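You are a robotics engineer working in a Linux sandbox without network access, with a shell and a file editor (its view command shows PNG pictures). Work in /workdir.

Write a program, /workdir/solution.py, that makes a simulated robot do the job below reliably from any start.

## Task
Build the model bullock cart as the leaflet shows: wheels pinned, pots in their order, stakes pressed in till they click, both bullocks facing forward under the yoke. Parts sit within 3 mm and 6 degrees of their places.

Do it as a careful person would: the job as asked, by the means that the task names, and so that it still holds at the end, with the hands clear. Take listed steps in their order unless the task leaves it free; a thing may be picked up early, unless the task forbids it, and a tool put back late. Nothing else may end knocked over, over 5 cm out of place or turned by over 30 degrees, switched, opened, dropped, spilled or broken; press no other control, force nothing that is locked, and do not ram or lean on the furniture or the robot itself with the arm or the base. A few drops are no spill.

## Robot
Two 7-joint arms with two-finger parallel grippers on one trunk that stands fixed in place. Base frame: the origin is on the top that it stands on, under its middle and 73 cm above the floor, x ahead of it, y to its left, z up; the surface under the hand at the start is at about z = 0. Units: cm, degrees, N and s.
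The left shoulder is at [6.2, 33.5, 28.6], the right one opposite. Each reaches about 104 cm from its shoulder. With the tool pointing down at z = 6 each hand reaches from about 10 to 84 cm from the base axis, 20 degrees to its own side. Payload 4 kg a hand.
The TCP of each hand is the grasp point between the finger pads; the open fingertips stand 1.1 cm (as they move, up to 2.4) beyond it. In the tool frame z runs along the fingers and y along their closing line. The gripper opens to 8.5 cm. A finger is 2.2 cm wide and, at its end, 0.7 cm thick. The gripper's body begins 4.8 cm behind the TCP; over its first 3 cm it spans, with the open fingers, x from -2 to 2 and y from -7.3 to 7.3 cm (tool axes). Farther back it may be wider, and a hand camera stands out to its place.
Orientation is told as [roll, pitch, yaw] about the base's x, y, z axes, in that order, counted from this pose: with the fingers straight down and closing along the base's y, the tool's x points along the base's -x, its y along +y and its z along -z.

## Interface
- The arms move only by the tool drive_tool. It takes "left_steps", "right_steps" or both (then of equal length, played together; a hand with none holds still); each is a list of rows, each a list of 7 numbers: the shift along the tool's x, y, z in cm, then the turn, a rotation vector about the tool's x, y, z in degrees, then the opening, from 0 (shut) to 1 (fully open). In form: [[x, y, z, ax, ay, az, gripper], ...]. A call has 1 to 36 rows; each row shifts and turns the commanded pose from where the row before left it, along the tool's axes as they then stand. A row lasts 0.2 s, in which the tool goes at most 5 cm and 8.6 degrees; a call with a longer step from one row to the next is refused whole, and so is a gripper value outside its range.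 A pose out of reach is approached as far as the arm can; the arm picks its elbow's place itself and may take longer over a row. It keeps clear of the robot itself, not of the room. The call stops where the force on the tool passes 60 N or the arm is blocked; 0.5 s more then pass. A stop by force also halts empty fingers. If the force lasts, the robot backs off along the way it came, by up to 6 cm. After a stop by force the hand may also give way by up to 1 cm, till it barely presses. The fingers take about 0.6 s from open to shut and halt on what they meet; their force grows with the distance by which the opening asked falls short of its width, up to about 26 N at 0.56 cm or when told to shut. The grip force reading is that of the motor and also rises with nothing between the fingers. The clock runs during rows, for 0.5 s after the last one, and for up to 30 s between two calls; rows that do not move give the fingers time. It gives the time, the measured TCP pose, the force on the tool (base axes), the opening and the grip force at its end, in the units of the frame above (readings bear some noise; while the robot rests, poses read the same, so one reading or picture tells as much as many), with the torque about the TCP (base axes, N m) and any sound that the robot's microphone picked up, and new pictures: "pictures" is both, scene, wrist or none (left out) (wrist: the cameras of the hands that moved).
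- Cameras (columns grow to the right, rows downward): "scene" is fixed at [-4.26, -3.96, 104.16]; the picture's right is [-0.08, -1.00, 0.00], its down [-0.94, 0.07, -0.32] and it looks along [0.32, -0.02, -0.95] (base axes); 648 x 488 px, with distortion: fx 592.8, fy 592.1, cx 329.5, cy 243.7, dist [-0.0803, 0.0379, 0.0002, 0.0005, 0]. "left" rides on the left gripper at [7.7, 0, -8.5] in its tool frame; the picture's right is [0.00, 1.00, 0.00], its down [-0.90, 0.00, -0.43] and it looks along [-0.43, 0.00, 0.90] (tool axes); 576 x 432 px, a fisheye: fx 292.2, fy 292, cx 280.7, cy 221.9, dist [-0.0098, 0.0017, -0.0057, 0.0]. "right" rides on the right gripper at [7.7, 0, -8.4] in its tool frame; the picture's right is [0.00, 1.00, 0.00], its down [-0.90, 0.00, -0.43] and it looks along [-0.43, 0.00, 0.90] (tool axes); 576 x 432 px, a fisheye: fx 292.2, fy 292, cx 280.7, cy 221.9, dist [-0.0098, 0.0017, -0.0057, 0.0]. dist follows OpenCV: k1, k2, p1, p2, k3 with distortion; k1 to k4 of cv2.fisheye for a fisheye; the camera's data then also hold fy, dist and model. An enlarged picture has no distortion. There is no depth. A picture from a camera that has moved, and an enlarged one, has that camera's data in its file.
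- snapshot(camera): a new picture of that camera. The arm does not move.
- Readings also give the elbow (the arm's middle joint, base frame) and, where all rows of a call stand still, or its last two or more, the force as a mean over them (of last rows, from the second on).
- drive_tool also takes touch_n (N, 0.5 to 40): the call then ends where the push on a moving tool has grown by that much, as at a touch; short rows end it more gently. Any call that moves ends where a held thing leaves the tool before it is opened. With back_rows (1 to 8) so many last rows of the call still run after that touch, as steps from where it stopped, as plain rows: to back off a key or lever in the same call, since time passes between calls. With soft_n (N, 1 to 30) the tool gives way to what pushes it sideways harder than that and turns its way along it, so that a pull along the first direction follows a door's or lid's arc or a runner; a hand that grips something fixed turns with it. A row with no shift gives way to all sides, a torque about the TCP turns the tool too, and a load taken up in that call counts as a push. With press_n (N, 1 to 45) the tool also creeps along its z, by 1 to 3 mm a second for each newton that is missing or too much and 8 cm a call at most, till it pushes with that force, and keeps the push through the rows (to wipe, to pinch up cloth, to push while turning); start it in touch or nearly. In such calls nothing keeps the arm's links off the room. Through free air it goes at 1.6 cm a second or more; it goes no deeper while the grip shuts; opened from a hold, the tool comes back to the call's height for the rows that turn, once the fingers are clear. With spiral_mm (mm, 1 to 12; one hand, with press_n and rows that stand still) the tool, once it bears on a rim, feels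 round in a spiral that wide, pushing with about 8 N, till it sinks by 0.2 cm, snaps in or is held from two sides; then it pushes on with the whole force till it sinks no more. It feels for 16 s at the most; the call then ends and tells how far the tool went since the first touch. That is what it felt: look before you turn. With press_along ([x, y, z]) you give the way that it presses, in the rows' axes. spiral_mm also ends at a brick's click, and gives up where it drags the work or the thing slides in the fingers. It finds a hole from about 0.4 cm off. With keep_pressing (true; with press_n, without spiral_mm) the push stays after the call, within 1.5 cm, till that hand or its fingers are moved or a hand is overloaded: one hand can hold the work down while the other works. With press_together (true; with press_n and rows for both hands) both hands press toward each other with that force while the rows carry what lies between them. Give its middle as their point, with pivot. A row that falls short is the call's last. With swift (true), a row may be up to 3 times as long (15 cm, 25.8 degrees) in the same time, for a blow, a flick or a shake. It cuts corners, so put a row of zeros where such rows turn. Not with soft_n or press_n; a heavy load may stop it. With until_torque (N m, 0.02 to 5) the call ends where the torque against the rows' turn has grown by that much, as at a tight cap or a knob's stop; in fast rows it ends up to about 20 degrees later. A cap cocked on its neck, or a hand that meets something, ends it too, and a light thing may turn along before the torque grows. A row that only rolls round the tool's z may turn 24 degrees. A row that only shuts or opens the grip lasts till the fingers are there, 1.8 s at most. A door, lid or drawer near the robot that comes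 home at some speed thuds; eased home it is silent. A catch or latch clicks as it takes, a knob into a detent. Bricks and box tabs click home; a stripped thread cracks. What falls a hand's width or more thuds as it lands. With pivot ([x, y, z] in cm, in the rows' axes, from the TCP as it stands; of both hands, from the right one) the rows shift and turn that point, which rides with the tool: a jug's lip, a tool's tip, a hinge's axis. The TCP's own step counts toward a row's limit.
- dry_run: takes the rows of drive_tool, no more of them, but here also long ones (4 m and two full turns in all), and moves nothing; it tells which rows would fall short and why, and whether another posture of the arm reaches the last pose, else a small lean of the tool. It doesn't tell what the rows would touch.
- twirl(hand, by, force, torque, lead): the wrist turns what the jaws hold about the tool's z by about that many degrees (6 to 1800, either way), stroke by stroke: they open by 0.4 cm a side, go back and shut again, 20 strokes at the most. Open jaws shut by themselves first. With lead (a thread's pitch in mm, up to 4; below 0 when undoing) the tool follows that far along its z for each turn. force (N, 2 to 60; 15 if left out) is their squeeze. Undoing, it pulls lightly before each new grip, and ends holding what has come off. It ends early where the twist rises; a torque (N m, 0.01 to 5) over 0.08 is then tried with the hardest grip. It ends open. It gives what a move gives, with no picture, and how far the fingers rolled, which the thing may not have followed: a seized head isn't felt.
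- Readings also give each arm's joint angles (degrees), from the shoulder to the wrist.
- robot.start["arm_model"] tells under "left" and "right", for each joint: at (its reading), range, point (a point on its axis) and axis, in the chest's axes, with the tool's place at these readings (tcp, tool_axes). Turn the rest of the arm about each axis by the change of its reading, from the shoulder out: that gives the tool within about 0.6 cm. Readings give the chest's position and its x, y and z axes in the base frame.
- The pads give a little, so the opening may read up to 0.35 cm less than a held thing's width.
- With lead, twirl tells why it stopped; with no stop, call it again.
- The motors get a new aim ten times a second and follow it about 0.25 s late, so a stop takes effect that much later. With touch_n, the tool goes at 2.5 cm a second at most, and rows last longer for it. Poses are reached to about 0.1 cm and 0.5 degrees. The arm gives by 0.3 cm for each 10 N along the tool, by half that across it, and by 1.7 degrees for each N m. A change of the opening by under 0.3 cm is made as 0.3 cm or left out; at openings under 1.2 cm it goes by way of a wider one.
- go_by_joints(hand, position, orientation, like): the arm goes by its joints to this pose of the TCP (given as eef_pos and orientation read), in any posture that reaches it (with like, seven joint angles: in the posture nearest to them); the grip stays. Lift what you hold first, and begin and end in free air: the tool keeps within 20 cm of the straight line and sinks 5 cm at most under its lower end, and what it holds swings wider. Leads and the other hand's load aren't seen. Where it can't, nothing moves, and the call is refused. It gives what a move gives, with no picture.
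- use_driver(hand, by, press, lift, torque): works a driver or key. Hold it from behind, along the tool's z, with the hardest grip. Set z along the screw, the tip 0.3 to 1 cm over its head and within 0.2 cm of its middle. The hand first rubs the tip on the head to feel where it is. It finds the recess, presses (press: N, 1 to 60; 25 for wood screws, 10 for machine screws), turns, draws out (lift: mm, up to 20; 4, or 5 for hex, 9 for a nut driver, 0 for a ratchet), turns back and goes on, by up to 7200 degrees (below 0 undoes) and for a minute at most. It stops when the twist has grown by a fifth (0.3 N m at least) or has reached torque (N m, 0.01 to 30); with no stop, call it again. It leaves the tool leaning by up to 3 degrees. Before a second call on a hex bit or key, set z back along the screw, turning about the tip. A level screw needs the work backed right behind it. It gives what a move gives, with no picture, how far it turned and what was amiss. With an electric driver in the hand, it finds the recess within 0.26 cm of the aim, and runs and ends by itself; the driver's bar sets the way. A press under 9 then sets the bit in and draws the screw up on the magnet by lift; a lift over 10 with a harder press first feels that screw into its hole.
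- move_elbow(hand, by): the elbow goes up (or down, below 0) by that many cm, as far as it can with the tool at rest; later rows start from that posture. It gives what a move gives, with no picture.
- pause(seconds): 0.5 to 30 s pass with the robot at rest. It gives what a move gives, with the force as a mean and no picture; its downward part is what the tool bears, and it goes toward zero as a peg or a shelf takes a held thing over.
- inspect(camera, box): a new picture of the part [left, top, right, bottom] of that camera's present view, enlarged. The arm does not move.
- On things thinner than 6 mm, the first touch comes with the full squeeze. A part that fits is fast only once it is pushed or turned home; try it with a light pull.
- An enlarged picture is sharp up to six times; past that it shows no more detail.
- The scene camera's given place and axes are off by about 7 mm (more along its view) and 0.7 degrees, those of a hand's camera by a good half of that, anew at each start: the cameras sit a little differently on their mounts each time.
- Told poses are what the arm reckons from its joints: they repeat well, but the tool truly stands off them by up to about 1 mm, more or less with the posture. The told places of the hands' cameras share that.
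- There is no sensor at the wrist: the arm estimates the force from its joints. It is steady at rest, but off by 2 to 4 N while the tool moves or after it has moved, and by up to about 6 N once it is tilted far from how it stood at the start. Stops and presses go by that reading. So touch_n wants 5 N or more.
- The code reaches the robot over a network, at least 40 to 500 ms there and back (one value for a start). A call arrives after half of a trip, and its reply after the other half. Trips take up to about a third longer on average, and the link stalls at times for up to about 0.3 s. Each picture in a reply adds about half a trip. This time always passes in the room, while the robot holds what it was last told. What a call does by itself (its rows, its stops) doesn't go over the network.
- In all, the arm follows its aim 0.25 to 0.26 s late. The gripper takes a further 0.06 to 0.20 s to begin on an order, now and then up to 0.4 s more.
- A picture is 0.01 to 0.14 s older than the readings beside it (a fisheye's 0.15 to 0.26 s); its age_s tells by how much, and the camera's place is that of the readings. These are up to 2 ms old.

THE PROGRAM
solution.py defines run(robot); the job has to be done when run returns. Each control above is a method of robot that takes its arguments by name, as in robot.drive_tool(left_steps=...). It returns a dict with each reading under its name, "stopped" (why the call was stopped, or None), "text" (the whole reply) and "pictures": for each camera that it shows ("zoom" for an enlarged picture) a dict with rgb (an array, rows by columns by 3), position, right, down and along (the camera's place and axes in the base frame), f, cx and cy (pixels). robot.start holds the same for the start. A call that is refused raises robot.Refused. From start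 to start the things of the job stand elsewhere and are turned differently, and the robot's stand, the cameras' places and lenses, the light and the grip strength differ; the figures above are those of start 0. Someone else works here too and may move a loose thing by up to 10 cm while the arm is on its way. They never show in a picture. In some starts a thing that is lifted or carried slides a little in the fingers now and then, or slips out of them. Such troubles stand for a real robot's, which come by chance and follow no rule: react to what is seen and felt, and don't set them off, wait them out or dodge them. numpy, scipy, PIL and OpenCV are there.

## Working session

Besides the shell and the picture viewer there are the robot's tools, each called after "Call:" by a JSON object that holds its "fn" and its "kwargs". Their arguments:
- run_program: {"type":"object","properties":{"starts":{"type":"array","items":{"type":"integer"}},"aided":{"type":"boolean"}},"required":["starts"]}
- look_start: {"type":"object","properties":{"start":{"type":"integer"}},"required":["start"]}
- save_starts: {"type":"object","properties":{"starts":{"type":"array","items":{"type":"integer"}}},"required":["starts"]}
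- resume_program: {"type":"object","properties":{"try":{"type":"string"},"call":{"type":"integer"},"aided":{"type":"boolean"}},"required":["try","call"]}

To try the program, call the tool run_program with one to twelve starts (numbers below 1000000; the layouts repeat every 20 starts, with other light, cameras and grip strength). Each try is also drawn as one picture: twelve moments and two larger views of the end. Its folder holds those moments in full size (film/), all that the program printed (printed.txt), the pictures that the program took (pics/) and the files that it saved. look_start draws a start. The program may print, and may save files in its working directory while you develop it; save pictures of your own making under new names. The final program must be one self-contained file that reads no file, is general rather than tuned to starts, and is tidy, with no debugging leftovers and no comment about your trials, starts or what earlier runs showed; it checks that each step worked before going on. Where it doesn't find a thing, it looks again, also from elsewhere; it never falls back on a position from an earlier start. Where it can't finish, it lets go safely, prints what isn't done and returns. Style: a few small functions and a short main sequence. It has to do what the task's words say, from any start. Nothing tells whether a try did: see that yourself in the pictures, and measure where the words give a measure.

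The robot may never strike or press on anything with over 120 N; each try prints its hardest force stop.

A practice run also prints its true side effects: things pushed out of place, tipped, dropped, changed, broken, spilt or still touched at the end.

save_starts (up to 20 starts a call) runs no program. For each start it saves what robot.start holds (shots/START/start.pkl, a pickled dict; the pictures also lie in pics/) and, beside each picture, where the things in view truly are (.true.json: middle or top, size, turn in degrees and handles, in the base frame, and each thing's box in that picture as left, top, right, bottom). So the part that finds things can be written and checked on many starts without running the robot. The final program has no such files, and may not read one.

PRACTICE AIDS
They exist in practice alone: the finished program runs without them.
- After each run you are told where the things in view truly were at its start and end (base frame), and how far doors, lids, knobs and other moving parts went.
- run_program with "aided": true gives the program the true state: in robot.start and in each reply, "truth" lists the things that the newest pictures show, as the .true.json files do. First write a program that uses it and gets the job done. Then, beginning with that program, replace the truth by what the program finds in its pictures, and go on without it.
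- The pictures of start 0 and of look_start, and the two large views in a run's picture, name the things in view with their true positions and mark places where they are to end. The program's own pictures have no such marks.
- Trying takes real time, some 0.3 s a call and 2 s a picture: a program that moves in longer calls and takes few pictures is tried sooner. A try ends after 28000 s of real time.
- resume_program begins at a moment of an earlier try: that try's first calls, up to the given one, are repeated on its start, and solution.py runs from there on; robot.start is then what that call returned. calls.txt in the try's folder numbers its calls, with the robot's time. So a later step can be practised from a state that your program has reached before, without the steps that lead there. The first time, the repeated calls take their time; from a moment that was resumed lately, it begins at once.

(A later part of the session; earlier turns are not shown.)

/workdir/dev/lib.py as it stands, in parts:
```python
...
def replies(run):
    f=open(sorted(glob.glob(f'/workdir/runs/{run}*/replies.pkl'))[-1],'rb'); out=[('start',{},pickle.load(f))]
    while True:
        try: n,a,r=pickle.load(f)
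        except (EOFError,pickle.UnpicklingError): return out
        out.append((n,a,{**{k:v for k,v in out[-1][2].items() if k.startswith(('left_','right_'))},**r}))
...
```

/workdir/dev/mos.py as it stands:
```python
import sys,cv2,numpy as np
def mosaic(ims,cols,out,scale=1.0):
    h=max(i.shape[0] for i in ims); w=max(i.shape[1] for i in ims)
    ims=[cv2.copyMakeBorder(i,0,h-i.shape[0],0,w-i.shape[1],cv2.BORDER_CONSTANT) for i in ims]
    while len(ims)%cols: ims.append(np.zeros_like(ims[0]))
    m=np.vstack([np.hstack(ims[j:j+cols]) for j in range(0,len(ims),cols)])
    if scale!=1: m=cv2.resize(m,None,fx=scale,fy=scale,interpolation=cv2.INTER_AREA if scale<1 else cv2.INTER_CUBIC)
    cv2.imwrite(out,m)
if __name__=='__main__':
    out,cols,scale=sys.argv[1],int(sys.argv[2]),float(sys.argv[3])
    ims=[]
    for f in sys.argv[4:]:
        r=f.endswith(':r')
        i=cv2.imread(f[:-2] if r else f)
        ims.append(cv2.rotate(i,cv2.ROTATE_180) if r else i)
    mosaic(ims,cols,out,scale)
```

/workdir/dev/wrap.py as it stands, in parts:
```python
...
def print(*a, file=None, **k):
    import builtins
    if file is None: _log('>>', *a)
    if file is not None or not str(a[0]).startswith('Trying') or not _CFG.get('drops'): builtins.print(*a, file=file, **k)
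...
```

```bash
cd /workdir; cat src/d_kinds.py src/c_parts.py; cat dev/lib.py
```

```text
# ---------------------------------------------------------------- kinds of things

SUPPORTS = (TRAY_Z, 0.0, BOARD_Z, DECK_Z)
SPINS = [turn(Z, angle) for angle in range(0, 360, 15)]


@dataclass(eq=False)
class Kind:
    """What all things of one sort share."""
    name: str
    shape: Shape
    stored: np.ndarray                                  # how it stands at first, but for its place and heading
    fallen: list = field(default_factory=list)          # the other ways in which it can lie
    rack: Shape = Shape()                               # what holds it while it stands so
    twins: list = field(default_factory=lambda: [np.eye(4)])        # turns that leave it looking the same
    pinches: list = field(default_factory=list)         # where the pads may hold it while it goes into its seat
    rescues: list = field(default_factory=list)         # where else, to lift it when it has fallen
    entry: float = 0.0                                  # how far it slides into its seat
    coat: np.ndarray = None

    def __post_init__(self):
        self.coat = self.shape.coat() if self.coat is None else self.coat

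    @property
    def round(self):
        return len(self.twins) >= len(SPINS)

    def rests(self):
        """One such thing in each of the ways in which it may be found, the first one as it is stored."""
        lowest = [placed(pose, self.shape.points)[:, 2].min() for pose in self.fallen]
        return [Thing(self, self.stored, self.rack)] + [Thing(self, shift(z=z - low) @ pose) for z in SUPPORTS
                                                        for pose, low in zip(self.fallen, lowest)]


@dataclass(eq=False)
class Thing:
    kind: Kind
    pose: np.ndarray
    extra: Shape = Shape()                              # bulk that goes with it: its rack, or what is built on it

    @property
    def shape(self):
        return self.kind.shape + self.extra

    @property
    def blocks(self):
        return [block.at(self.pose) for block in self.shape.blocks]

    @property
    def coat(self):
        """The points of its coat that lie open, where they are now."""
        coat = self.kind.coat[~inside(self.kind.coat[:, :3], self.extra.blocks)]
        return np.c_[placed(self.pose, coat[:, :3]), coat[:, 3], coat[:, 4] / coat[:, 4].clip(0).sum()]


def pattern(paint, painted, bare):
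    """A coat made of points that show the paint and points that do not."""
    return np.array([(*point, PAINTS.index(paint), sign / len(painted))
                     for points, sign in ((painted, 1), (bare, -1)) for point in points])


def pinch(width, x=0.0, z=0.0, roll=0.0):
    """A place for the pads (its z is the way in, its y the closing line), and the thing's width there."""
    return shift(x, 0, z) @ turn(X, roll) @ FINGERS_DOWN, width


def bar_kind(name, length, holes, paint, pinch_xs):
    twins = [shift(z=0.5) @ turn(Z, a) @ turn(X, b) @ shift(z=-0.5) for a in (0, 180) for b in (0, 180)]
    rescues = [pinch(width, x, 0.5, roll) for x in (3, 0, length / 2 - 0.8) for width, roll in ((1.0, 90), (1.4, 0))]
    return Kind(name, bar_shape(length, holes, paint), shift(z=TRAY_Z), [np.eye(4), turn(X, 90)], twins=twins,
                pinches=[pinch(1.4, x, 0.9) for x in pinch_xs], rescues=rescues, entry=1.3 if len(holes) > 1 else 1.6)


def pot_kind(paint):
    return Kind(paint + " pot", pot_shape(paint), shift(z=TRAY_Z), [np.eye(4), turn(Y, 77), turn(Y, 101), turn(Y, 180)],
                twins=SPINS, pinches=[pinch(2.5, z=4.75)], rescues=[pinch(3.5, z=2.2), pinch(2.5, z=0.2)], entry=0.8)


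def cart_kind():
    green = [(x, 0, POLE_Z) for x in np.arange(8, 19, 0.5)] + [(x, y, 8.3) for x in WELL_XS for y in (-0.6, 0, 0.6)]
    bare = [(x, 0, DECK_Z) for x in (-6.8, -2.3, 2.3, 6.4, 6.8)] + [(x, 0, POLE_Z) for x in (19.8, 20.2, 20.6)]
    return Kind("cart", cart_shape(), np.eye(4), coat=pattern("green", green, bare))


def leaflet_kind():
    sheet = box((0.7, 30.5), (-21, 21), (-0.3, 0), spacing=0.6).at(LEAFLET_SLOPE)
    margins = [(1.2, y, 0) for y in np.linspace(-20, 20, 16)] + [(x, y, 0) for x in (3, 6, 9) for y in (-20, 20)]
    beside = [(x, y, 0) for x in (0.5, 2, 4) for y in (-22.5, 22.5)] + [(-1.2, y, 0) for y in np.linspace(-20, 20, 16)]
    return Kind("leaflet", sheet + Shape(blocks=[Block([*sheet.corners(), (18, -21, 0), (18, 21, 0)])]), np.eye(4),
                coat=pattern("white", placed(LEAFLET_SLOPE, margins), beside))


LEAFLET_SLOPE = turn(Y, -60)
LEAFLET = leaflet_kind()
CART = cart_kind()
TRAY = Kind("tray", tray_shape(), np.eye(4), coat=np.zeros((0, 5)))
WHEEL = Kind("wheel", wheel_shape(), shift(z=5.1) @ turn(X, 90), [turn(X, 10), turn(X, 90)],
             box((-4, 4), (-5.1, -2.2), (-1.2, 1.2)).bulk(), SPINS + [spin @ turn(X, 180) for spin in SPINS],
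             [(shift(x=4.1) @ turn(Y, -90) @ turn(Z, 90), 1.0)], [pinch(2.2, z=0.9)], 4.1)
PIN = Kind("linchpin", pin_shape(), shift(z=2.4), [turn(Y, 90), turn(Y, 180)],
           box((-1.1, 1.1), (-1.1, 1.1), (-2.4, 0)).bulk(), SPINS, [pinch(1.19, z=0.9)], [pinch(0.4, z=-1.3)], 1.6)
STAKE = Kind("stake", stake_shape(), shift(z=1.5), [turn(Y, 90)], box((-1.2, 1.2), (-1.2, 1.2), (-1.5, 0)).bulk(),
             SPINS, [pinch(1.19, z=2.3)], [pinch(1.19, z=0.2), pinch(1.19, z=0.8)], 0.7)
POTS = {paint: pot_kind(paint) for paint in ("orange", "purple", "teal")}
RAIL = bar_kind("rail", 14.4, STAKE_XS, "blue", (2.3, 6.4))
YOKE = bar_kind("yoke", 11.6, [0], "red", [0])
BULLOCK = Kind("bullock", bullock_shape(), shift(z=TRAY_Z), [np.eye(4), turn(X, 90), turn(X, -90)],
               pinches=[pinch(2.0, x, z) for x, z in ((-0.6, 5.7), (2.4, 6.2), (4.3, 5.7))],
               rescues=[pinch(3.35, -0.3, 4.65, roll) for roll in (90, -90)], entry=1.1)
KIT = {WHEEL: 2, BULLOCK: 2, RAIL: 2, YOKE: 1, **dict.fromkeys(POTS.values(), 1), STAKE: 6, PIN: 2}


# ---------------------------------------------------------------- the model's parts
# The cart's frame lies on the table under the middle of the deck: x forward, y to its left.
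# Each part's frame is set so that the part goes home along its own -z.

TRAY_Z, BOARD_Z, AXLE_Z, POLE_Z, DECK_Z = 0.6, 1.5, 6.3, 8.1, 8.5
WELL_XS, STAKE_XS, STAKE_Y, PIN_Y, WHEEL_Y = (-4.6, 0, 4.6), (-6, 0, 6), 3.2, 7.65, 5.7
BULLOCK_X, BULLOCK_Y, YOKE_X = 14.1, 3.8, 18.3
SIDES = (-1, 1)


def cart_shape():
    axle = [(0, -8.7), (0.4, -8.7), (0.6, -8.4), (0.6, 8.4), (0.4, 8.7), (0, 8.7)]
    pieces = [box((-7.95, 24.95), (-7.45, 7.45), (0.08, BOARD_Z - 0.05), weight=0.3, spacing=0.6),
              box((-7.5, 7.5), (-4, 4), (7.1, DECK_Z)),
              box((-0.9, 0.9), (-4.5, 4.5), (5.4, 7.1)).bulk(),
              box((-1.0, 1.0), (-2.5, 2.5), (BOARD_Z, 5.4)).bulk(),
              lathe(axle, "plain", [(0, 5)], weight=0.5, spacing=0.3).at(shift(z=AXLE_Z) @ turn(X, 90)),
              box((7.5, 17.5), (-0.48, 0.48), (7.2, POLE_Z)),
              box((17.5, 19.08), (-0.98, 0.98), (7.2, POLE_Z)),
              peg(YOKE_X, 0, POLE_Z, 9.7, 0.3)]
    pieces += [hole(x, 0, DECK_Z, 1.33) for x in WELL_XS]
    for side in SIDES:
        pieces += [hole(x, side * STAKE_Y, DECK_Z, 0.32, sides=16, weight=2) for x in STAKE_XS]
        pieces += [hole(0, side * PIN_Y, AXLE_Z + 0.575, 0.24, sides=16, weight=2)]
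        pieces += [peg(BULLOCK_X + x, side * BULLOCK_Y, BOARD_Z, 2.6, 0.275, weight=2) for x in (-1.2, 1.2)]
    return together(pieces)


def wheel_shape():
    rim = [(3.6, -0.495), (4.4, -0.495), (4.49, -0.4), (4.49, 0.4), (4.4, 0.495), (3.6, 0.495), (3.6, -0.495)]
    hub = [(0.65, -1.1), (1.1, -1.1), (1.1, 1.1), (0.65, 1.1), (0.65, -1.1)]
    felloe = box((3.65, 4.35), (-1.1, 1.1), (-0.52, 0.52)).bulk()
    spokes = Shape(blocks=[column(3.6, -0.25, 0.25)])
    return together([lathe(rim, "red", sides=48, spacing=0.3), lathe(hub, "yellow", [(1, 2)]), spokes]
                    + [felloe.at(turn(Z, angle)) for angle in range(0, 360, 30)])


def pin_shape():
    profile = [(0, -1.6), (0.1, -1.6), (0.2, -1.33), (0.2, 0), (0.52, 0), (0.595, 0.08), (0.595, 1.05), (0.47, 1.2),
               (0, 1.2)]
    return lathe(profile, "yellow", [(0, 3), (4, 8)], spacing=0.12)


def pot_shape(paint):
    profile = [(0, 0), (1.11, 0), (1.24, 0.19), (1.24, 1.05), (1.69, 1.99), (1.76, 2.29), (1.7, 2.67), (0.93, 3.8),
               (0.92, 4.25), (1.25, 4.62), (1.25, 4.98), (0, 4.98)]
    return lathe(profile, paint, [(0, 3), (3, 7), (7, 8), (8, 11)], sides=32)


def stake_shape():
    profile = [(0, -0.7), (0.17, -0.7), (0.31, -0.46), (0.31, 0), (0.59, 0.03), (0.59, 0.55), (0.52, 0.78),
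               (0.59, 1.05), (0.59, 2.35), (0.52, 2.6), (0.59, 2.75), (0.59, 3.3), (0.275, 3.3), (0.275, 4.32),
               (0.14, 4.6), (0, 4.6)]
    return lathe(profile, "yellow", [(0, 3), (4, 11), (12, 15)], spacing=0.12)


def bar_shape(length, holes, paint):
    mouths = together(hole(x, 0, 0.5, 0.38, weight=2) for x in holes)
    bar = box((-length / 2, length / 2), (-0.692, 0.692), (-0.5, 0.5), paint)
    return (bar + mouths + mouths.at(turn(X, 180))).at(shift(z=0.5))


def bullock_shape():
    side = [(2.33, 0.5), (3.37, 0.5), (3.46, 2.85), (4.58, 3.44), (5.57, 4.85), (7.04, 4.52), (7.87, 5.0), (7.79, 5.62),
            (6.44, 7.25), (5.82, 7.28), (5.38, 6.22), (3.18, 6.2), (2.76, 7.15), (1.95, 7.28), (1.34, 6.26),
            (-1.97, 6.08), (-3.11, 6.19), (-3.88, 5.52), (-3.7, 3.0), (-3.38, 0.5), (-2.33, 0.5), (-2.15, 2.52),
            (-1.66, 3.0), (1.58, 2.95), (2.24, 2.48)]
    cores = [(0, 1, 2, 23, 24), (18, 19, 20, 21, 22), (2, 3, 4, 10, 11, 14, 15, 16, 17, 18, 22, 23),
             (4, 5, 6, 7, 8, 9, 10), (11, 12, 13, 14)]
    horn = lathe([(0.2, 7.2), (0.09, 9.05)], "blue", [(0, 1)], sides=8).bulk()
    return together([prism(side, -0.96, 0.96, "plain", cores, weight=0.6).at(turn(X, 90)),
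                     box((-2.0, 0.77), (-1.02, 1.02), (3.6, 6.34), "pink", weight=1.5),
                     box((-4, 4), (-1.13, 1.13), (0, 0.5), "green", weight=0.6),
                     horn.at(shift(6.05, 0.7)), horn.at(shift(6.05, -0.7))])


def tray_shape():
    long_side, short_side = (box((-half, half), (-0.22, 0.22), (0, 1.6), spacing=0.6) for half in (14.4, 10.4))
    corner = long_side.at(shift(y=10.2)) + short_side.at(shift(x=14.2) @ turn(Z, 90))
    return corner + corner.at(turn(Z, 180)) + box((-14, 14), (-10, 10), (0, TRAY_Z)).bulk()


def fingertip_z(width):
    """How far the fingertips stand beyond the TCP; they swing out as they shut."""
    return 1.2 + np.sqrt(5.7 ** 2 - (width / 2 - 0.55) ** 2) - np.sqrt(5.7 ** 2 - 3.7 ** 2)


def finger_shape():
    """One finger, from the middle of its pad's tip."""
    corner = [(0.62 + 0.48 * np.cos(a), 0.48 * np.sin(a) - 0.48) for a in np.radians([0, 22.5, 45, 67.5, 90])]
    pad = prism([(-1.1, -3.75), (1.1, -3.75), *corner, *[(-x, z) for x, z in corner[::-1]]], -0.66, 0, "plain",
                spacing=0.2)
    back = prism([(-3.2, 0.66), (-0.65, 0.66), (-0.65, 1.15), (-1.14, 1.345), (-3.2, 1.345)], -0.7, 0.7, "plain",
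                 spacing=0.2)
    return pad.at(turn(X, 90)) + back.at(turn(Y, -90))


FINGER = finger_shape()
PALM = together([box((-2, 2), (-2.2, 2.2), (-7.5, -4.8)), box((-3.8, 3.8), (-4.2, 4.2), (-19, -7.5)),
                 box((-5.9, -3.6), (-1.5, 1.5), (-13, -8.0))]).bulk()
CAMERA_AND_WRIST = box((3.8, 9.6), (-1.6, 1.6), (-13.5, -8.0)).blocks + [column(4.8, -36, -19)]


@lru_cache
def gripper_shape(width):
    """The gripper at this opening, in the tool's frame, without its camera."""
    y, z = width / 2, fingertip_z(width)
    knuckle = Block([(x, *p) for x in (-1.5, 1.5) for p in ((y + 0.15, z - 3.2), (y + 1.45, z - 3.2), (0.5, -8), (2, -8))])
    elbow = 7.0 + 0.05 * y
    link = Block([(x, *p) for x in (-1.4, 1.4)
                  for p in ((y + 1, z - 3.7), (y + 3.1, z - 4.6), (elbow, z - 9.8), (3, -9))])
    finger = FINGER.at(shift(0, y, z)) + Shape(blocks=[knuckle, link])
    return finger + finger.at(turn(Z, 180)) + PALM


def hand_blocks(tool, width):
    return [block.at(tool) for block in gripper_shape(round(width, 1)).blocks + CAMERA_AND_WRIST]
import sys,glob,pickle,time,json
sys.path.insert(0,'/workdir'); sys.path.insert(0,'/workdir/dev')
src=''.join(open(f).read() for f in sorted(glob.glob('/workdir/src/[a-z]_*.py')))
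exec(compile(src,'src','exec'))
from mos import mosaic
np.set_printoptions(precision=2,suppress=True,linewidth=170)
def bgr(v): return cv2.cvtColor(np.clip(v.rgb,0,255).astype(np.uint8),cv2.COLOR_RGB2BGR)
def rot(i): return cv2.rotate(i,cv2.ROTATE_180)
def survey_log(n):
    f=sorted(glob.glob(f'/workdir/runs/00[789]_start{n}/log.pkl'))[-1]
    return pickle.load(open(f,'rb'))
def view_of(e,mount=MOUNT): return View(e['pic'],e['tool'],mount,e['width'])
def draw(v,shape,pose,im=None,k=2,col=(0,255,0),hiders=()):
    if im is None: im=cv2.resize(bgr(v),None,fx=k,fy=k,interpolation=cv2.INTER_CUBIC)
    o=Outline(v,shape,pose,hiders)
    for p in o.pixels: cv2.circle(im,tuple(np.round(((p+0.5)*k-0.5)*8).astype(int)),6,col,-1,cv2.LINE_AA,3)
    return im
SH=dict(cart=cart_shape(),wheel=wheel_shape(),pin=pin_shape(),stake=stake_shape(),rail=bar_shape(14.4,(-6,0,6),'blue'),yoke=bar_shape(11.6,(0,),'red'),bullock=bullock_shape(),**{c+' pot':pot_shape(c) for c in('orange','purple','teal')})
def truth_parts(truth):
    out=[];seen=set()
    for t in truth:
        key=(t['name'],tuple(np.round(t['centre'],0)))
        if key in seen: continue
        seen.add(key)
        n=t['name']; P=shift(*t['centre'])@turn(Z,t['yaw'])
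        if n=='cart body': out.append(('cart',shift(*t['centre'][:2],0.04)@turn(Z,t['yaw'])@shift(-8.5)))
        elif n=='cart wheel': out.append(('wheel',P@turn(X,90)))
        elif n=='brass linchpin': out.append(('pin',P@shift(z=0.2)))
        elif n=='side rail': out.append(('rail',P@shift(z=-0.5)))
        elif n=='red yoke': out.append(('yoke',P@turn(Z,90)@shift(z=-0.5)))
        elif n=='toy bullock': out.append(('bullock',P@shift(-1.9,0,-4.5)))
        elif n.endswith('pot'): out.append((n,P@shift(z=-2.5)))
        elif n=='yellow stake': out.append(('stake',P@shift(z=-2.0)))
    st=sorted([p for k,p in out if k=='stake'],key=lambda p:p[0,3])
    if len(st)==3:
        d=unit(st[2][:3,3]-st[0][:3,3])*4.4
        out+=[('stake',shift(*(d*k))@st[2]) for k in(1,2,3)]
    return out
def mounts():
    return pickle.load(open('/workdir/dev/mounts.pkl','rb'))

KIND={'cart':CART,'wheel':WHEEL,'pin':PIN,'stake':STAKE,'rail':RAIL,'yoke':YOKE,'bullock':BULLOCK,**{c+' pot':POTS[c] for c in POTS}}
def views_of(n,tags,nominal=False):
    L=survey_log(n); M=mounts(); out=[]
    for t in tags:
        s=L[t]['side']; o=L['overL' if s=='left' else 'overR']
        tint=np.median(np.float32(o['pic']['rgb'][30:230,130:450]).reshape(-1,3),0)
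        out.append(View(L[t]['pic'],L[t]['tool'],MOUNT if nominal else M[n,s],L[t]['width'],tint))
    return out
def err(kind,P,T):
    e=[step_between(T@s,P) for s in kind.twins]
    e=min(e,key=lambda e:np.linalg.norm(e[3:])+10*np.linalg.norm(e[:3]))
    if len(kind.twins)>=24: e[3:]-=T[:3,2]*(e[3:]@T[:3,2])
    return e
def old_view(r,tag):
    L=pickle.load(open(f'/workdir/runs/{r}_start0/log.pkl','rb')); e=[e for e in L if e['tag']==tag][0]; s=e['hand']
    rd=e['read']; tool=frame(rd[s+'_eef_pos'],Rotation.from_euler('xyz',rd[s+'_orientation'],degrees=True).as_matrix())@FINGERS_DOWN
    o=survey_log(0)['overL' if s=='left' else 'overR']
    return View(e['pic'],tool,mounts()[0,s],rd[s+'_width'],np.median(np.float32(o['pic']['rgb'][30:230,130:450]).reshape(-1,3),0))
def replies(run):
    f=open(sorted(glob.glob(f'/workdir/runs/{run}*/replies.pkl'))[-1],'rb'); out=[('start',{},pickle.load(f))]
    while True:
        try: n,a,r=pickle.load(f)
        except (EOFError,pickle.UnpicklingError): return out
        out.append((n,a,{**{k:v for k,v in out[-1][2].items() if k.startswith(('left_','right_'))},**r}))
def tool_of(r,s): return frame(r[s+'_eef_pos'],Rotation.from_euler('xyz',r[s+'_orientation'],degrees=True).as_matrix())@FINGERS_DOWN
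def fits(run):
    f=open(sorted(glob.glob(f'/workdir/runs/{run}*/fits.pkl'))[-1],'rb'); out=[]
    while True:
        try: out.append(pickle.load(f))
        except (EOFError,pickle.UnpicklingError): return out
BYNAME={k.name:k for k in [CART,LEAFLET,*KIT]}
def fit_views(R,F):
    return [View(list(R[i][2]['pictures'].values())[0],tool,inverse(tool)@pose,w,tint) for i,tool,pose,w,tint in F['views']]
def fit_blocks(F): return [Block(c) for c in F['blocks']]
def fit_thing(F,key='before'): return Thing(BYNAME[F['kind']],F[key],Shape(blocks=[Block(c) for c in F['extra']]))
class Rb: pass
def load_state(run,tag):
    f=open(sorted(glob.glob(f'/workdir/runs/{run}*/states.pkl'))[-1],'rb')
    while True:
        s=pickle.load(f)
        if s['tag']==tag or s['call']==tag: return s
def site_at(run,tag):
    s=load_state(run,tag); rb=Rb(); rb.start=pickle.load(open(sorted(glob.glob(f'/workdir/runs/{run}*/replies.pkl'))[-1],'rb')); rb.start['arm_model']=s['arm_model']; site=Site(rb)
    site.cart=Thing(CART,s['cart']); site.leaflet=Thing(LEAFLET,s['leaflet']); site.fixed=[Block(c) for c in s['fixed']]
    site.loose=[Thing(BYNAME[n],p,BYNAME[n].rack if r else Shape()) for n,p,r in s['loose']]
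    for h in site.hands: h.border=site.middle[1]
    seats=seats_for(('orange','purple','teal')); site.record([seats[i] for i in s['built']])
    return site,seats
```

```bash
cd /workdir; cat dev/sf.py; sed -n 1,400p runs/020_start13/log.txt | grep -v "^   #.*snapshot" | cut -c1-170 | awk '/#(12[0-9]|13[0-9]|14[0-9]) /||/fit|trouble|==|way|handover/' | sed -n 1,75p
```

```text
# usage: sf.py run call:kind[:index[:key]] ...  -> v/a.png
exec(open('/workdir/dev/lib.py').read())
run=sys.argv[1]; R=replies(run); FF=fits(run); ims=[]
for spec in sys.argv[2:]:
    p=spec.split(':'); F=[f for f in FF if f['call']==int(p[0]) and p[1] in f['kind']][int(p[2]) if len(p)>2 else 0]
    v=fit_views(R,F)[0]; t=fit_thing(F,p[3] if len(p)>3 else 'after'); k=750/v.size[0]
    im=cv2.resize(np.clip(bgr(v)*1.0/max(np.percentile(v.rgb,97),1)*230,0,255).astype(np.uint8),None,fx=k,fy=k,interpolation=cv2.INTER_CUBIC)
    ims.append(draw(v,t.shape,t.pose,im,k=k,hiders=hiders_for(v,fit_blocks(F))))
mosaic(ims,2,'/workdir/v/a.png',1)
== fill 15 bullock [14.1 -3.8  1.5] call 0
  direct_way none 3.2s
  direct_way none 3.1s
  handover none  0.1s
  handover none  0.1s
  handover none  0.1s
  handover none  0.1s
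  handover none  0.2s
  handover none  0.1s
  handover none  0.1s
  handover none  0.2s
  handover none  0.2s
  handover none  0.2s
  handover none  0.1s
  handover none  0.1s
  handover none  0.1s
  handover none  0.1s
  handover none  0.1s
  handover none  0.2s
  handover none  0.1s
  handover none  0.1s
  handover none  0.1s
  handover none  0.1s
  handover none  0.2s
  handover none  0.2s
  handover none  0.1s
  handover none  0.1s
  handover none  0.1s
  handover none  0.1s
  handover none  0.1s
  handover none  0.1s
  handover none  0.3s
  handover none  0.3s
  handover none  0.2s
  handover none  0.1s
  handover none  0.1s
  handover none  0.2s
  handover none  0.2s
  handover none  0.2s
  handover none  0.2s
  handover none  0.2s
  handover 4.56 l w2.00 [32.  0. 17.] 1.4s
  rescue_way 3.23 r w2.00 10.2s
  fit bullock mark 0.67 at [ 23.38 -42.25   0.6 ] step [ 0.06 -0.06 -0.    0.01 -0.1  -0.1 ]
  fit bullock mark 0.68 at [ 23.38 -42.25   0.6 ] step [ 0.06 -0.06 -0.    0.01 -0.1  -0.1 ]
  fit bullock mark 0.09 at [ 23.39 -42.31   0.6 ] step [ 0.01 -0.06  0.    0.    0.1   0.46]
  fit bullock mark 0.09 at [ 23.39 -42.31   0.6 ] step [ 0.01 -0.06  0.    0.    0.1   0.45]
!! trouble 15 the bullock is not where it was call 7 ['fetch', 'grasp']
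== free call 7
  fit cart mark 0.69 at [30.41 -5.58 -0.03] step [-0.03  0.05 -0.03  0.03 -0.   -0.13]
  fit wheel mark 0.30 at [24.79 -5.27  6.19] step [ 0.07 -0.02 -0.09 -0.07 -1.2   0.23]
  fit wheel mark 0.33 at [36.04 -5.89  6.21] step [-0.05  0.01 -0.06  0.07  1.18 -0.18]
  fit linchpin mark 0.31 at [22.86 -5.29  6.87] step [ 0.09 -0.14 -0.01  2.59  2.33  0.  ]
  fit linchpin mark 0.30 at [38.01 -6.06  6.87] step [-0.03 -0.04 -0.   -1.18  1.43  0.  ]
  fit orange pot mark 0.34 at [30.73 -0.99  7.66] step [ 0.06 -0.   -0.02  0.84  0.07  0.  ]
  fit purple pot mark 0.55 at [30.47 -5.54  7.65] step [ 0.07  0.05 -0.03  0.98  0.6   0.  ]
  fit teal pot mark 0.57 at [ 30.15 -10.27   7.63] step [ 0.01 -0.09 -0.04  0.15 -0.03 -0.  ]
  fit stake mark 0.16 at [27.6   0.55  8.44] step [ 0.05 -0.04 -0.03 -0.04 -0.42 -0.  ]
  fit stake mark 0.15 at [27.31 -5.41  8.43] step [ 0.1  -0.01 -0.04 -0.17 -1.08 -0.  ]
  fit stake mark 0.21 at [ 26.67 -11.36   8.45] step [-0.2   0.04 -0.02  0.33  2.88  0.  ]
  fit stake mark 0.20 at [33.87  0.22  8.48] step [-0.07 -0.    0.   -0.69  1.09  0.  ]
  fit stake mark 0.15 at [33.65 -5.71  8.43] step [ 0.05  0.06 -0.05  0.79 -0.39 -0.  ]
  fit stake mark 0.29 at [ 33.46 -11.79   8.47] step [ 0.2  -0.04 -0.   -0.45 -2.45 -0.  ]
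  fit rail mark 0.69 at [27.21 -5.45 11.73] step [-0.   -0.05 -0.05  0.02  0.02  0.45]
  fit rail mark 0.69 at [33.56 -5.76 11.74] step [-0.04  0.01 -0.04  0.01 -0.56  0.46]
== fill 15 bullock [14.1 -3.8  1.5] call 35
  direct_way none 3.7s
  handover none  0.1s
  handover none  0.1s
  handover none  0.1s
  handover none  0.1s
  handover none  0.2s
  handover none  0.1s
  handover none  0.1s
  handover none  0.2s
```

```bash
cd /workdir; grep -v "handover none" runs/020_start13/log.txt | cut -c1-190 | awk '/== fill 15.*call (9|1[0-9])[0-9]/{p=1} p{print; n++} n>48{exit}'; echo ......;  grep -v "handover none" runs/020_start13/log.txt | cut -c1-190 | grep -n "trouble\|== f"
```

```text
== fill 15 bullock [14.1 -3.8  1.5] call 96
   #97 l 1r  [ 32.17 -19.02  24.46] [  -0.3    0.  -150.2] F [-0.2 -0.9 -0.8] w 8.53 
   #98 l 20r  [29.03 23.96 44.89] [  0.4   0.2 179.9] F [ 0.7  0.2 -0.1] w 8.53 
   #99 r 1r  [ 28.88 -52.07  45.  ] [   0.1    0.2 -180. ] F [1.4 0.4 0.1] w 8.53 
   #100 r 24r  [ 25.72 -43.57  19.03] [ 0.3  0.3 29.9] F [-1.   2.6  0.4] w 8.53 
   #101 r 1r  [ 25.69 -43.56  19.09] [-0.2  0.1 30. ] F [-0.7  1.6  0.9] w 8.53 
   #102 snapshot right 
   #103 r 1r  [ 25.69 -43.56  19.09] [-0.2  0.1 29.9] F [-0.7  1.5  1. ] w 8.53 
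   #104 r 17r  [ 30.94 -43.55  19.  ] [ -0.3   0.2 150.1] F [0.1 0.2 0.3] w 8.53 
   #105 r 1r  [ 30.88 -43.5   18.96] [  0.2   0.1 150.1] F [-0.5  0.7 -0.7] w 8.53 
   #106 snapshot right 
   #107 r 1r  [ 30.88 -43.5   18.95] [  0.2   0.1 150.1] F [-0.2  0.9 -0.7] w 8.53 
   #108 r 8r  [ 30.88 -40.62  19.06] [   0.1    0.  -150. ] F [0.5 0.2 0.9] w 8.53 
   #109 r 1r  [ 30.86 -40.46  18.97] [  -0.4   -0.2 -149.7] F [ 0.8 -0.9  0. ] w 8.53 
   #110 snapshot right 
  find bullock 13 got [([23.3, -42.3, 0.6], [0.0, 0.0, 1.0])] marks [0.42, 0.42, 0.42, 0.42, 0.42, 0.25, 0.24, 0.24] 7.4s
   #111 r 1r  [ 30.88 -40.47  18.98] [  -0.4   -0.2 -149.7] F [ 0.7 -0.8  0.1] w 8.53 
   #112 r 36r  [ 23.11 -43.61  24.48] [-0.2  0.  74.8] F [ 0.2  1.5 -0.5] w 8.53 
   #113 r 12r  [ 20.28 -43.72  25.97] [-0.4 -0.2 29.7] F [0.6 1.7 0.1] w 8.53 
   #114 r 1r  [ 20.29 -43.73  25.98] [ 0.1  0.  29.7] F [ 1.1  1.  -0.7] w 8.53 
   #115 snapshot right 
   #116 r 1r  [ 20.3  -43.73  25.97] [ 0.   0.  29.7] F [ 1.2  1.1 -0.8] w 8.53 
   #117 r 32r  [ 25.54 -43.68  19.03] [ -0.1  -0.3 150.3] F [-1.3  0.9  2.1] w 8.53 
   #118 r 1r  [ 25.53 -43.69  19.03] [ -0.1  -0.2 150.2] F [-1.3  0.9  2.1] w 8.53 
   #119 snapshot right 
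   #120 r 1r  [ 25.53 -43.69  19.03] [ -0.1  -0.2 150.2] F [-1.2  0.9  2.1] w 8.53 
   #121 r 8r  [ 25.52 -40.71  19.01] [   0.6    0.1 -150.1] F [-0.5 -0.1  1.3] w 8.53 
   #122 r 1r  [ 25.51 -40.71  19.  ] [  -0.4    0.2 -150.2] F [-0.6  0.6  1.1] w 8.53 
   #123 snapshot right 
  find bullock 13 got [([23.3, -42.3, 0.6], [-0.0, 0.0, 1.0])] marks [0.46, 0.46, 0.46, 0.44, 0.44, 0.28, 0.26, 0.26] 7.1s
  direct_way none 3.6s
  handover 2.30 l w2.00 [32.  0. 17.] 0.3s
  rescue_way 4.26 r w2.00 11.3s
   #124 r 1r  [ 25.52 -40.72  18.99] [  -0.3    0.2 -150.1] F [-0.3  0.7  1.4] w 3.25 
   #125 r 14r  [ 29.11 -42.18  12.75] [   0.2  -45.3 -179.1] F [-2.   2.1  1.8] w 3.25 
   #126 r 1r  [ 29.08 -42.16  12.82] [   0.2  -44.8 -179.5] F [-1.6  1.   0.4] w 3.25 
   #127 snapshot right 
  fit bullock mark 0.35 at [ 23.3  -42.23   0.6 ] step [-0.03  0.03  0.   -0.01  0.08 -0.08]
  fit bullock mark 0.35 at [ 23.3  -42.23   0.6 ] step [-0.03  0.03  0.   -0.01  0.08 -0.09]
   #128 r 2r  [ 29.07 -42.1    9.69] [   0.2  -45.  -179.5] F [-0.8  0.6  2.5] w 3.25 
   #129 r 4r {'touch_n': 9} [ 29.14 -42.19   7.83] [   0.2  -45.1 -179.6] F [0.8 1.8 1.4] w 3.25 
   #130 snapshot right 
  fit bullock mark 0.13 at [ 23.37 -42.26   0.6 ] step [ 0.07 -0.03  0.    0.02 -0.01  0.12]
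  fit bullock mark 0.11 at [ 24.18 -42.25   0.6 ] step [ 0.88 -0.02 -0.    0.02  0.    0.63]
   #131 r 1r  [ 29.16 -42.19   7.85] [   0.2  -45.  -179.6] F [0.9 1.9 1.3] w 2.09 
   #132 r 5r  [ 29.11 -42.19  11.93] [  -0.3  -45.1 -179.2] F [-0.8  1.5 -1.8] w 2.09 
   #133 inspect right 
  fit bullock mark 0.20 at [0.96 0.   9.27] step [-0.02  0.    0.    0.07 -0.01 -0.03]
  fit bullock mark 0.19 at [0.94 0.   9.24] step [-0.05  0.   -0.03  0.12 -0.43 -0.22]
......
1:== fill 15 bullock [14.1 -3.8  1.5] call 0
17:!! trouble 15 the bullock is not where it was call 7 ['fetch', 'grasp']
19:== free call 7
64:== fill 15 bullock [14.1 -3.8  1.5] call 35
107:!! trouble 15 the bullock is not where it was call 68 ['fetch', 'grasp']
109:== free call 68
154:== fill 15 bullock [14.1 -3.8  1.5] call 96
220:!! trouble 15 the bullock is not where it was call 141 ['fetch', 'pass_over', 'grasp']
222:== free call 141
275:== fill 15 bullock [14.1 -3.8  1.5] call 177
319:!! trouble 15 the right hand has no free way to [ 16.9 -55.4  19. ] call 217 ['fetch', 'choose', 'seek', 'views_of']
321:== free call 217
366:== fill 15 bullock [14.1 -3.8  1.5] call 245
555:!! trouble 15 the bullock does not go in call 357 ['insert']
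557:== free call 357
607:== fill 15 bullock [14.1 -3.8  1.5] call 390
683:== fill 16 bullock [14.1  3.8  1.5] call 441
729:== fill 17 yoke [18.3  0.   8.1] call 464
872:== free call 550
```

```bash
cd /workdir; grep -v "handover none" runs/020_start13/log.txt | cut -c1-170 > /tmp/l.txt; sed -n 203,221p /tmp/l.txt; echo ...; sed -n 412,470p /tmp/l.txt; python3 dev/sf.py 020 7:bull 130:bull 138:bull 141:bull
```

```text
  fit bullock mark 0.18 at [0.94 0.   9.26] step [-0.26  0.   -0.22  0.1  -0.33 -0.19]
  fit bullock mark 0.16 at [1.51 0.   9.23] step [ 0.1   0.   -0.46  0.18  1.36 -0.07]
  handover 2.29 l w2.00 [32.  0. 17.] 0.3s
   #134 r 3r  [ 29.13 -42.18  18.96] [  -0.3  -45.1 -179.2] F [-1.2  0.5  0.8] w 2.09 
   #135 r 18r  [31.88 -2.63 27.84] [  0.2 -22.3  89.9] F [ 0.6  1.3 -0.9] w 2.09 
   #136 r 1r  [32.09 -2.64 25.89] [ -0.2 -22.6  90. ] F [ 0.6  0.3 -1.6] w 2.09 
   #137 inspect right 
  fit bullock mark 0.28 at [0.96 0.01 9.27] step [-0.    0.    0.    0.09 -0.01  0.01]
  fit bullock mark 0.28 at [0.89 0.   9.16] step [-0.07 -0.   -0.1   0.1  -1.51 -0.13]
  fit bullock mark 0.29 at [0.89 0.   9.18] step [-0.19 -0.   -0.37  0.1  -1.45 -0.13]
  fit bullock mark 0.31 at [0.81 0.   9.2 ] step [-0.38 -0.   -0.62  0.13 -2.56 -0.13]
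   #138 l 1r  [29.04 23.96 44.89] [  0.3   0.1 180. ] F [0.7 0.4 0. ] w 3.28 
   #139 l 19r  [32.05  5.27 28.06] [  0.2 -22.  -90.1] F [-1.2  0.3  0.6] w 3.28 
   #140 l 1r  [32.03  5.26 28.  ] [  0.6 -22.3 -90.3] F [-0.9 -0.7  1.3] w 3.28 
   #141 snapshot left 
  fit bullock mark 0.15 at [32.01 -0.03 16.92] step [-0.08 -0.08 -0.02 -0.91 -0.08 -0.31]
  fit bullock mark 0.14 at [32.01 -0.03 16.92] step [-0.07 -0.08 -0.02 -0.9  -0.09 -0.23]
!! trouble 15 the bullock is not where it was call 141 ['fetch', 'pass_over', 'grasp']
>> Trying again: the bullock is not where it was.
...
  fit bullock mark 0.16 at [ 0.91 -0.    9.25] step [ 0.01 -0.    0.    0.18  0.   -0.05]
  fit bullock mark 0.16 at [ 0.77 -0.    9.28] step [-0.14 -0.    0.03  0.18 -1.06 -0.11]
  fit bullock mark 0.18 at [ 0.79 -0.    9.36] step [-0.32 -0.   -0.1   0.16 -0.3  -0.07]
  fit bullock mark 0.11 at [1.2  0.01 9.3 ] step [-0.13  0.01 -0.37  0.22 -1.22  0.19]
  handover 2.28 l w2.00 [32.  0. 28.] 0.3s
   #282 r 3r  [ 29.31 -42.25  17.89] [  -0.1  -44.5 -179.1] F [-2.5  1.   0.2] w 2.09 
   #283 r 20r  [32.22 -2.64 36.81] [  0.3 -22.3  89.5] F [ 0.6  0.2 -1. ] w 2.09 
   #284 r 1r  [32.01 -2.73 36.83] [  0.2 -22.2  89.6] F [ 0.4  1.2 -0.3] w 2.09 
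   #285 inspect right 
  fit bullock mark 0.26 at [0.84 0.   9.25] step [-0.07  0.   -0.    0.06 -0.   -0.04]
  fit bullock mark 0.28 at [ 0.81 -0.    9.23] step [-0.1   0.   -0.02  0.09 -0.61 -0.17]
  fit bullock mark 0.28 at [ 0.75 -0.    9.25] step [-0.28 -0.   -0.27  0.06 -1.49 -0.1 ]
  fit bullock mark 0.18 at [1.35 0.01 9.36] step [ 0.21  0.01 -0.45 -0.02  2.23  0.25]
   #286 l 1r  [29.36 23.87 45.12] [  0.1  -0.1 179.5] F [-0.5 -0.7  0.2] w 3.28 
   #287 l 22r  [32.05  5.23 38.86] [  0.  -22.2 -90. ] F [-1.6  1.   0.2] w 3.28 
   #288 l 1r  [32.07  5.24 39.14] [  0.1 -22.2 -90.7] F [-1.3  0.3 -0.4] w 3.28 
   #289 snapshot left 
  fit bullock mark 0.19 at [32.01 -0.02 27.8 ] step [ 0.01 -0.01 -0.15 -1.17 -0.26 -0.35]
  fit bullock mark 0.17 at [32.11 -0.   27.81] step [ 0.11  0.   -0.13 -1.15 -1.05  0.09]
   #290 l 2r  [32.    4.21 36.  ] [  0.5 -23.8 -90.8] F [-1.7  0.6  1. ] w 3.28 
   #291 l 4r {'touch_n': 9} [31.94  3.37 34.17] [  0.1 -23.5 -90.7] F [-2.3 -0.7  1.6] w 3.28 
   #292 snapshot left 
  fit bullock mark 0.17 at [31.97  0.09 27.88] step [-0.04  0.11  0.08 -0.53  0.34 -0.06]
  fit bullock mark 0.17 at [31.96 -0.01 27.68] step [-0.04  0.01 -0.12  2.05  0.66 -0.1 ]
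   #293 l 1r  [31.99  3.43 34.24] [  0.  -23.5 -90.5] F [-0.9  1.   0.7] w 2.0 
   #294 r 1r  [32.01 -2.72 36.82] [  0.2 -22.2  89.6] F [0.3 1.7 0.6] w 2.84 
   #295 r 7r  [32.02 -4.97 42.38] [  0.2 -22.2  89.6] F [ 0.7  2.4 -1.2] w 2.84 
   #296 r 1r  [32.05 -4.96 42.39] [  0.2 -22.2  89.6] F [ 0.7  2.  -1.1] w 2.84 
   #297 r 23r  [ 28.98 -52.11  44.99] [  -0.1    0.1 -179.7] F [ 1.4  2.5 -0.1] w 2.84 
   #298 inspect left 
  fit bullock mark 0.13 at [-0.59  0.01  7.28] step [-0.    0.01  0.    0.13  0.01  0.09]
  fit bullock mark 0.12 at [-0.35  0.    7.11] step [ 0.24  0.   -0.17  0.24  2.7   0.23]
  fit bullock mark 0.14 at [-0.39  0.    7.01] step [ 0.08  0.   -0.54  0.26  0.27  0.22]
  fit bullock mark 0.08 at [-0.74  0.    7.47] step [-0.39  0.   -0.36  0.34 -7.01 -0.08]
   #299 l 1r  [31.97  3.42 34.19] [  0.1 -23.4 -90.6] F [-1.6  2.   0.1] w 2.0 
   #300 l 14r  [ 25.75 -18.99  17.32] [  0.2  -0.2 -93.1] F [-0.5  1.   1.6] w 2.0 
   #301 inspect left 
  fit bullock mark 0.25 at [-0.6   0.01  7.28] step [-0.01  0.01 -0.    0.19 -0.01  0.12]
  fit bullock mark 0.29 at [-0.52  0.01  7.17] step [ 0.07  0.   -0.11  0.13  1.82 -0.02]
  fit bullock mark 0.31 at [-0.55  0.01  7.08] step [ 0.04  0.   -0.5   0.07 -0.68  0.14]
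  fit bullock mark 0.30 at [-0.56  0.01  7.09] step [ 0.03  0.   -0.79  0.07 -0.65  0.16]
   #302 snapshot left 
  fit cart mark 0.79 at [30.37 -5.63 -0.05] step [-0.   -0.02 -0.05  0.19  0.18 -0.07]
   #303 l 5r  [ 25.74 -18.96  10.16] [ -0.1   1.  -93.1] F [-0.6  0.3  1.6] w 2.0 
   #304 inspect left 
  fit bullock mark 0.33 at [-0.55  0.01  7.08] step [ 0.    0.   -0.   -0.02 -0.01 -0.01]
  fit bullock mark 0.33 at [-0.37  0.01  7.  ] step [ 0.18  0.   -0.09 -0.04  0.94 -0.01]
  fit bullock mark 0.33 at [-0.55  0.01  7.07] step [ 0.01  0.   -0.31 -0.03 -0.1  -0.02]
  fit bullock mark 0.34 at [-0.55  0.01  7.08] step [ 0.01  0.   -0.61 -0.03 -0.07 -0.02]
   #305 snapshot left 
  fit cart mark 0.82 at [30.41 -5.6  -0.04] step [ 0.04  0.03 -0.04  0.21  0.18 -0.06]
   #306 l 1r  [ 25.86 -19.05   9.85] [ -0.1   1.  -93.1] F [1.1 0.2 1. ] w 2.0 
   #307 l 6r {'touch_n': 8} [ 25.86 -19.04   8.9 ] [  0.1   0.4 -93.1] F [0.3 1.1 1. ] w 2.0 stopped in row 6 (left hand): the force on the tool changed 
   #308 l 2r {'touch_n': 12} [ 25.87 -19.08   8.93] [  0.1   0.9 -93.4] F [0.  2.4 9.1] w 2.0 
   #309 l 1r  [ 25.73 -18.94   9.57] [ -0.2   1.4 -93.3] F [ 1.6 -1.2 -0.9] w 2.0 
   #310 inspect left 
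  fit bullock mark 0.34 at [-0.56  0.01  7.08] step [-0.01  0.   -0.   -0.01 -0.02  0.  ]
  fit bullock mark 0.34 at [-0.57  0.01  7.05] step [-0.01  0.   -0.03 -0.02 -0.31 -0.  ]
  fit bullock mark 0.35 at [-0.57  0.01  7.06] step [-0.01  0.   -0.32 -0.02 -0.28 -0.01]Traceback (most recent call last):
  File "/workdir/dev/sf.py", line 5, in <module>
    p=spec.split(':'); F=[f for f in FF if f['call']==int(p[0]) and p[1] in f['kind']][int(p[2]) if len(p)>2 else 0]
                         ~~~~~~~~~~~~~~~~~~~~~~~~~~~~~~~~~~~~~~~~~~~~~~~~~~~~~~~~~~~~~^^^^^^^^^^^^^^^^^^^^^^^^^^^^^^
IndexError: list index out of range
```

```bash
cd /workdir; python3 dev/sf.py 020 7:bull 130:bull 141:bull 304:bull; sed -n 470,556p /tmp/l.txt | grep "touch_n"; python3 - <<'E'
exec(open('/workdir/dev/lib.py').read())
R=replies('020')
for i in (305,310,316):
    r=R[i][2]
    for t in r.get('truth',[]):
        if 'bullock' in t['name'] or 'cart body' in t['name']: print(i,t['name'],t['centre'],t.get('yaw'),{k:v for k,v in t.items() if k not in('name','centre','yaw','box','handles','size')})
E
```

```text
   #313 l 6r {'touch_n': 8} [ 25.8  -18.97   8.9 ] [  0.    0.7 -93.3] F [-0.6  0.5  1.5] w 2.0 stopped in row 6 (left hand): the force on the tool changed 
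   #314 l 2r {'touch_n': 12} [ 25.79 -18.99   8.9 ] [  0.    0.8 -93.2] F [-0.6  3.8  9.3] w 2.0 
   #319 l 6r {'touch_n': 8} [ 25.77 -18.98   8.93] [ -0.1   1.  -93.3] F [-0.7  0.7  1.8] w 2.0 stopped in row 6 (left hand): the force on the tool changed 
   #320 l 3r {'touch_n': 12} [ 25.8  -18.98   8.89] [ -0.1   0.5 -93.4] F [-2.2  3.7 10.1] w 2.0 
   #325 l 6r {'touch_n': 8} [ 25.82 -19.02   8.92] [  0.2   0.9 -93.4] F [-0.2  0.5  0.7] w 2.0 stopped in row 6 (left hand): the force on the tool changed 
   #326 l 2r {'touch_n': 12} [ 25.88 -19.02   8.92] [ -0.3   0.9 -93.3] F [-2.8  4.9 10.2] w 2.0 
   #331 l 6r {'touch_n': 8} [ 25.83 -18.88   8.89] [ -0.3   0.5 -93. ] F [-0.6  1.   1.7] w 2.0 stopped in row 6 (left hand): the force on the tool changed 
   #332 l 2r {'touch_n': 12} [ 25.8  -18.86   8.91] [  0.    0.9 -93.4] F [-0.5  3.   8.4] w 2.0 
   #337 l 6r {'touch_n': 8} [ 25.64 -18.97   8.91] [  0.1   1.  -93.3] F [0.7 4.1 1.6] w 2.0 stopped in row 6 (left hand): the force on the tool changed 
   #338 l 2r {'touch_n': 12} [ 25.65 -18.97   8.91] [  0.    0.9 -93.4] F [0.1 1.8 0.6] w 2.0 stopped in row 2 (left hand): the force on the tool changed 
   #343 l 6r {'touch_n': 8} [ 25.85 -18.96   8.91] [ -0.3   1.1 -93.4] F [-1.5  1.5  1.5] w 2.0 stopped in row 6 (left hand): the force on the tool changed 
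   #344 l 2r {'touch_n': 12} [ 25.88 -18.96   8.88] [ -0.4   0.7 -93.4] F [-2.9  3.8  7.6] w 2.0 
   #349 l 6r {'touch_n': 8} [ 25.68 -18.93   8.9 ] [  0.    1.  -93.4] F [0.  0.5 1.6] w 2.0 stopped in row 6 (left hand): the force on the tool changed 
   #350 l 2r {'touch_n': 12} [ 25.65 -18.86   8.85] [  0.2   0.5 -93.4] F [2.3 1.3 6.8] w 2.0 
   #355 l 6r {'touch_n': 8} [ 25.6  -18.99   8.94] [ -0.1   1.8 -93.9] F [0.1 1.8 0.3] w 2.0 stopped in row 6 (left hand): the force on the tool changed 
   #356 l 3r {'touch_n': 12} [ 25.63 -19.07   8.93] [ -0.2   2.  -93.7] F [-0.4  0.1  0.8] w 2.0 stopped in row 3 (left hand): the force on the tool changed 
305 cart body [30.0, -14.1, 4.8] -93.0 {'tilt': 0, 'foot_top_z': [0.0, 9.7]}
305 toy bullock [25.7, -21.5, 7.4] -93.0 {'tilt': 2, 'foot_top_z': [2.7, 12.2]}
305 toy bullock [25.2, -37.0, 5.1] 1.0 {'tilt': 0, 'foot_top_z': [0.6, 9.7]}
310 cart body [29.9, -14.1, 4.8] -93.0 {'tilt': 0, 'foot_top_z': [0.0, 9.7]}
310 toy bullock [25.7, -21.5, 6.8] -93.0 {'tilt': 2, 'foot_top_z': [2.1, 11.6]}
310 toy bullock [25.2, -37.0, 5.1] 1.0 {'tilt': 0, 'foot_top_z': [0.6, 9.7]}
316 cart body [29.9, -14.1, 4.8] -93.0 {'tilt': 0, 'foot_top_z': [0.0, 9.7]}
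316 toy bullock [25.6, -21.6, 6.9] -93.0 {'tilt': 2, 'foot_top_z': [2.2, 11.6]}
316 toy bullock [25.2, -37.0, 5.1] 1.0 {'tilt': 0, 'foot_top_z': [0.6, 9.7]}
```

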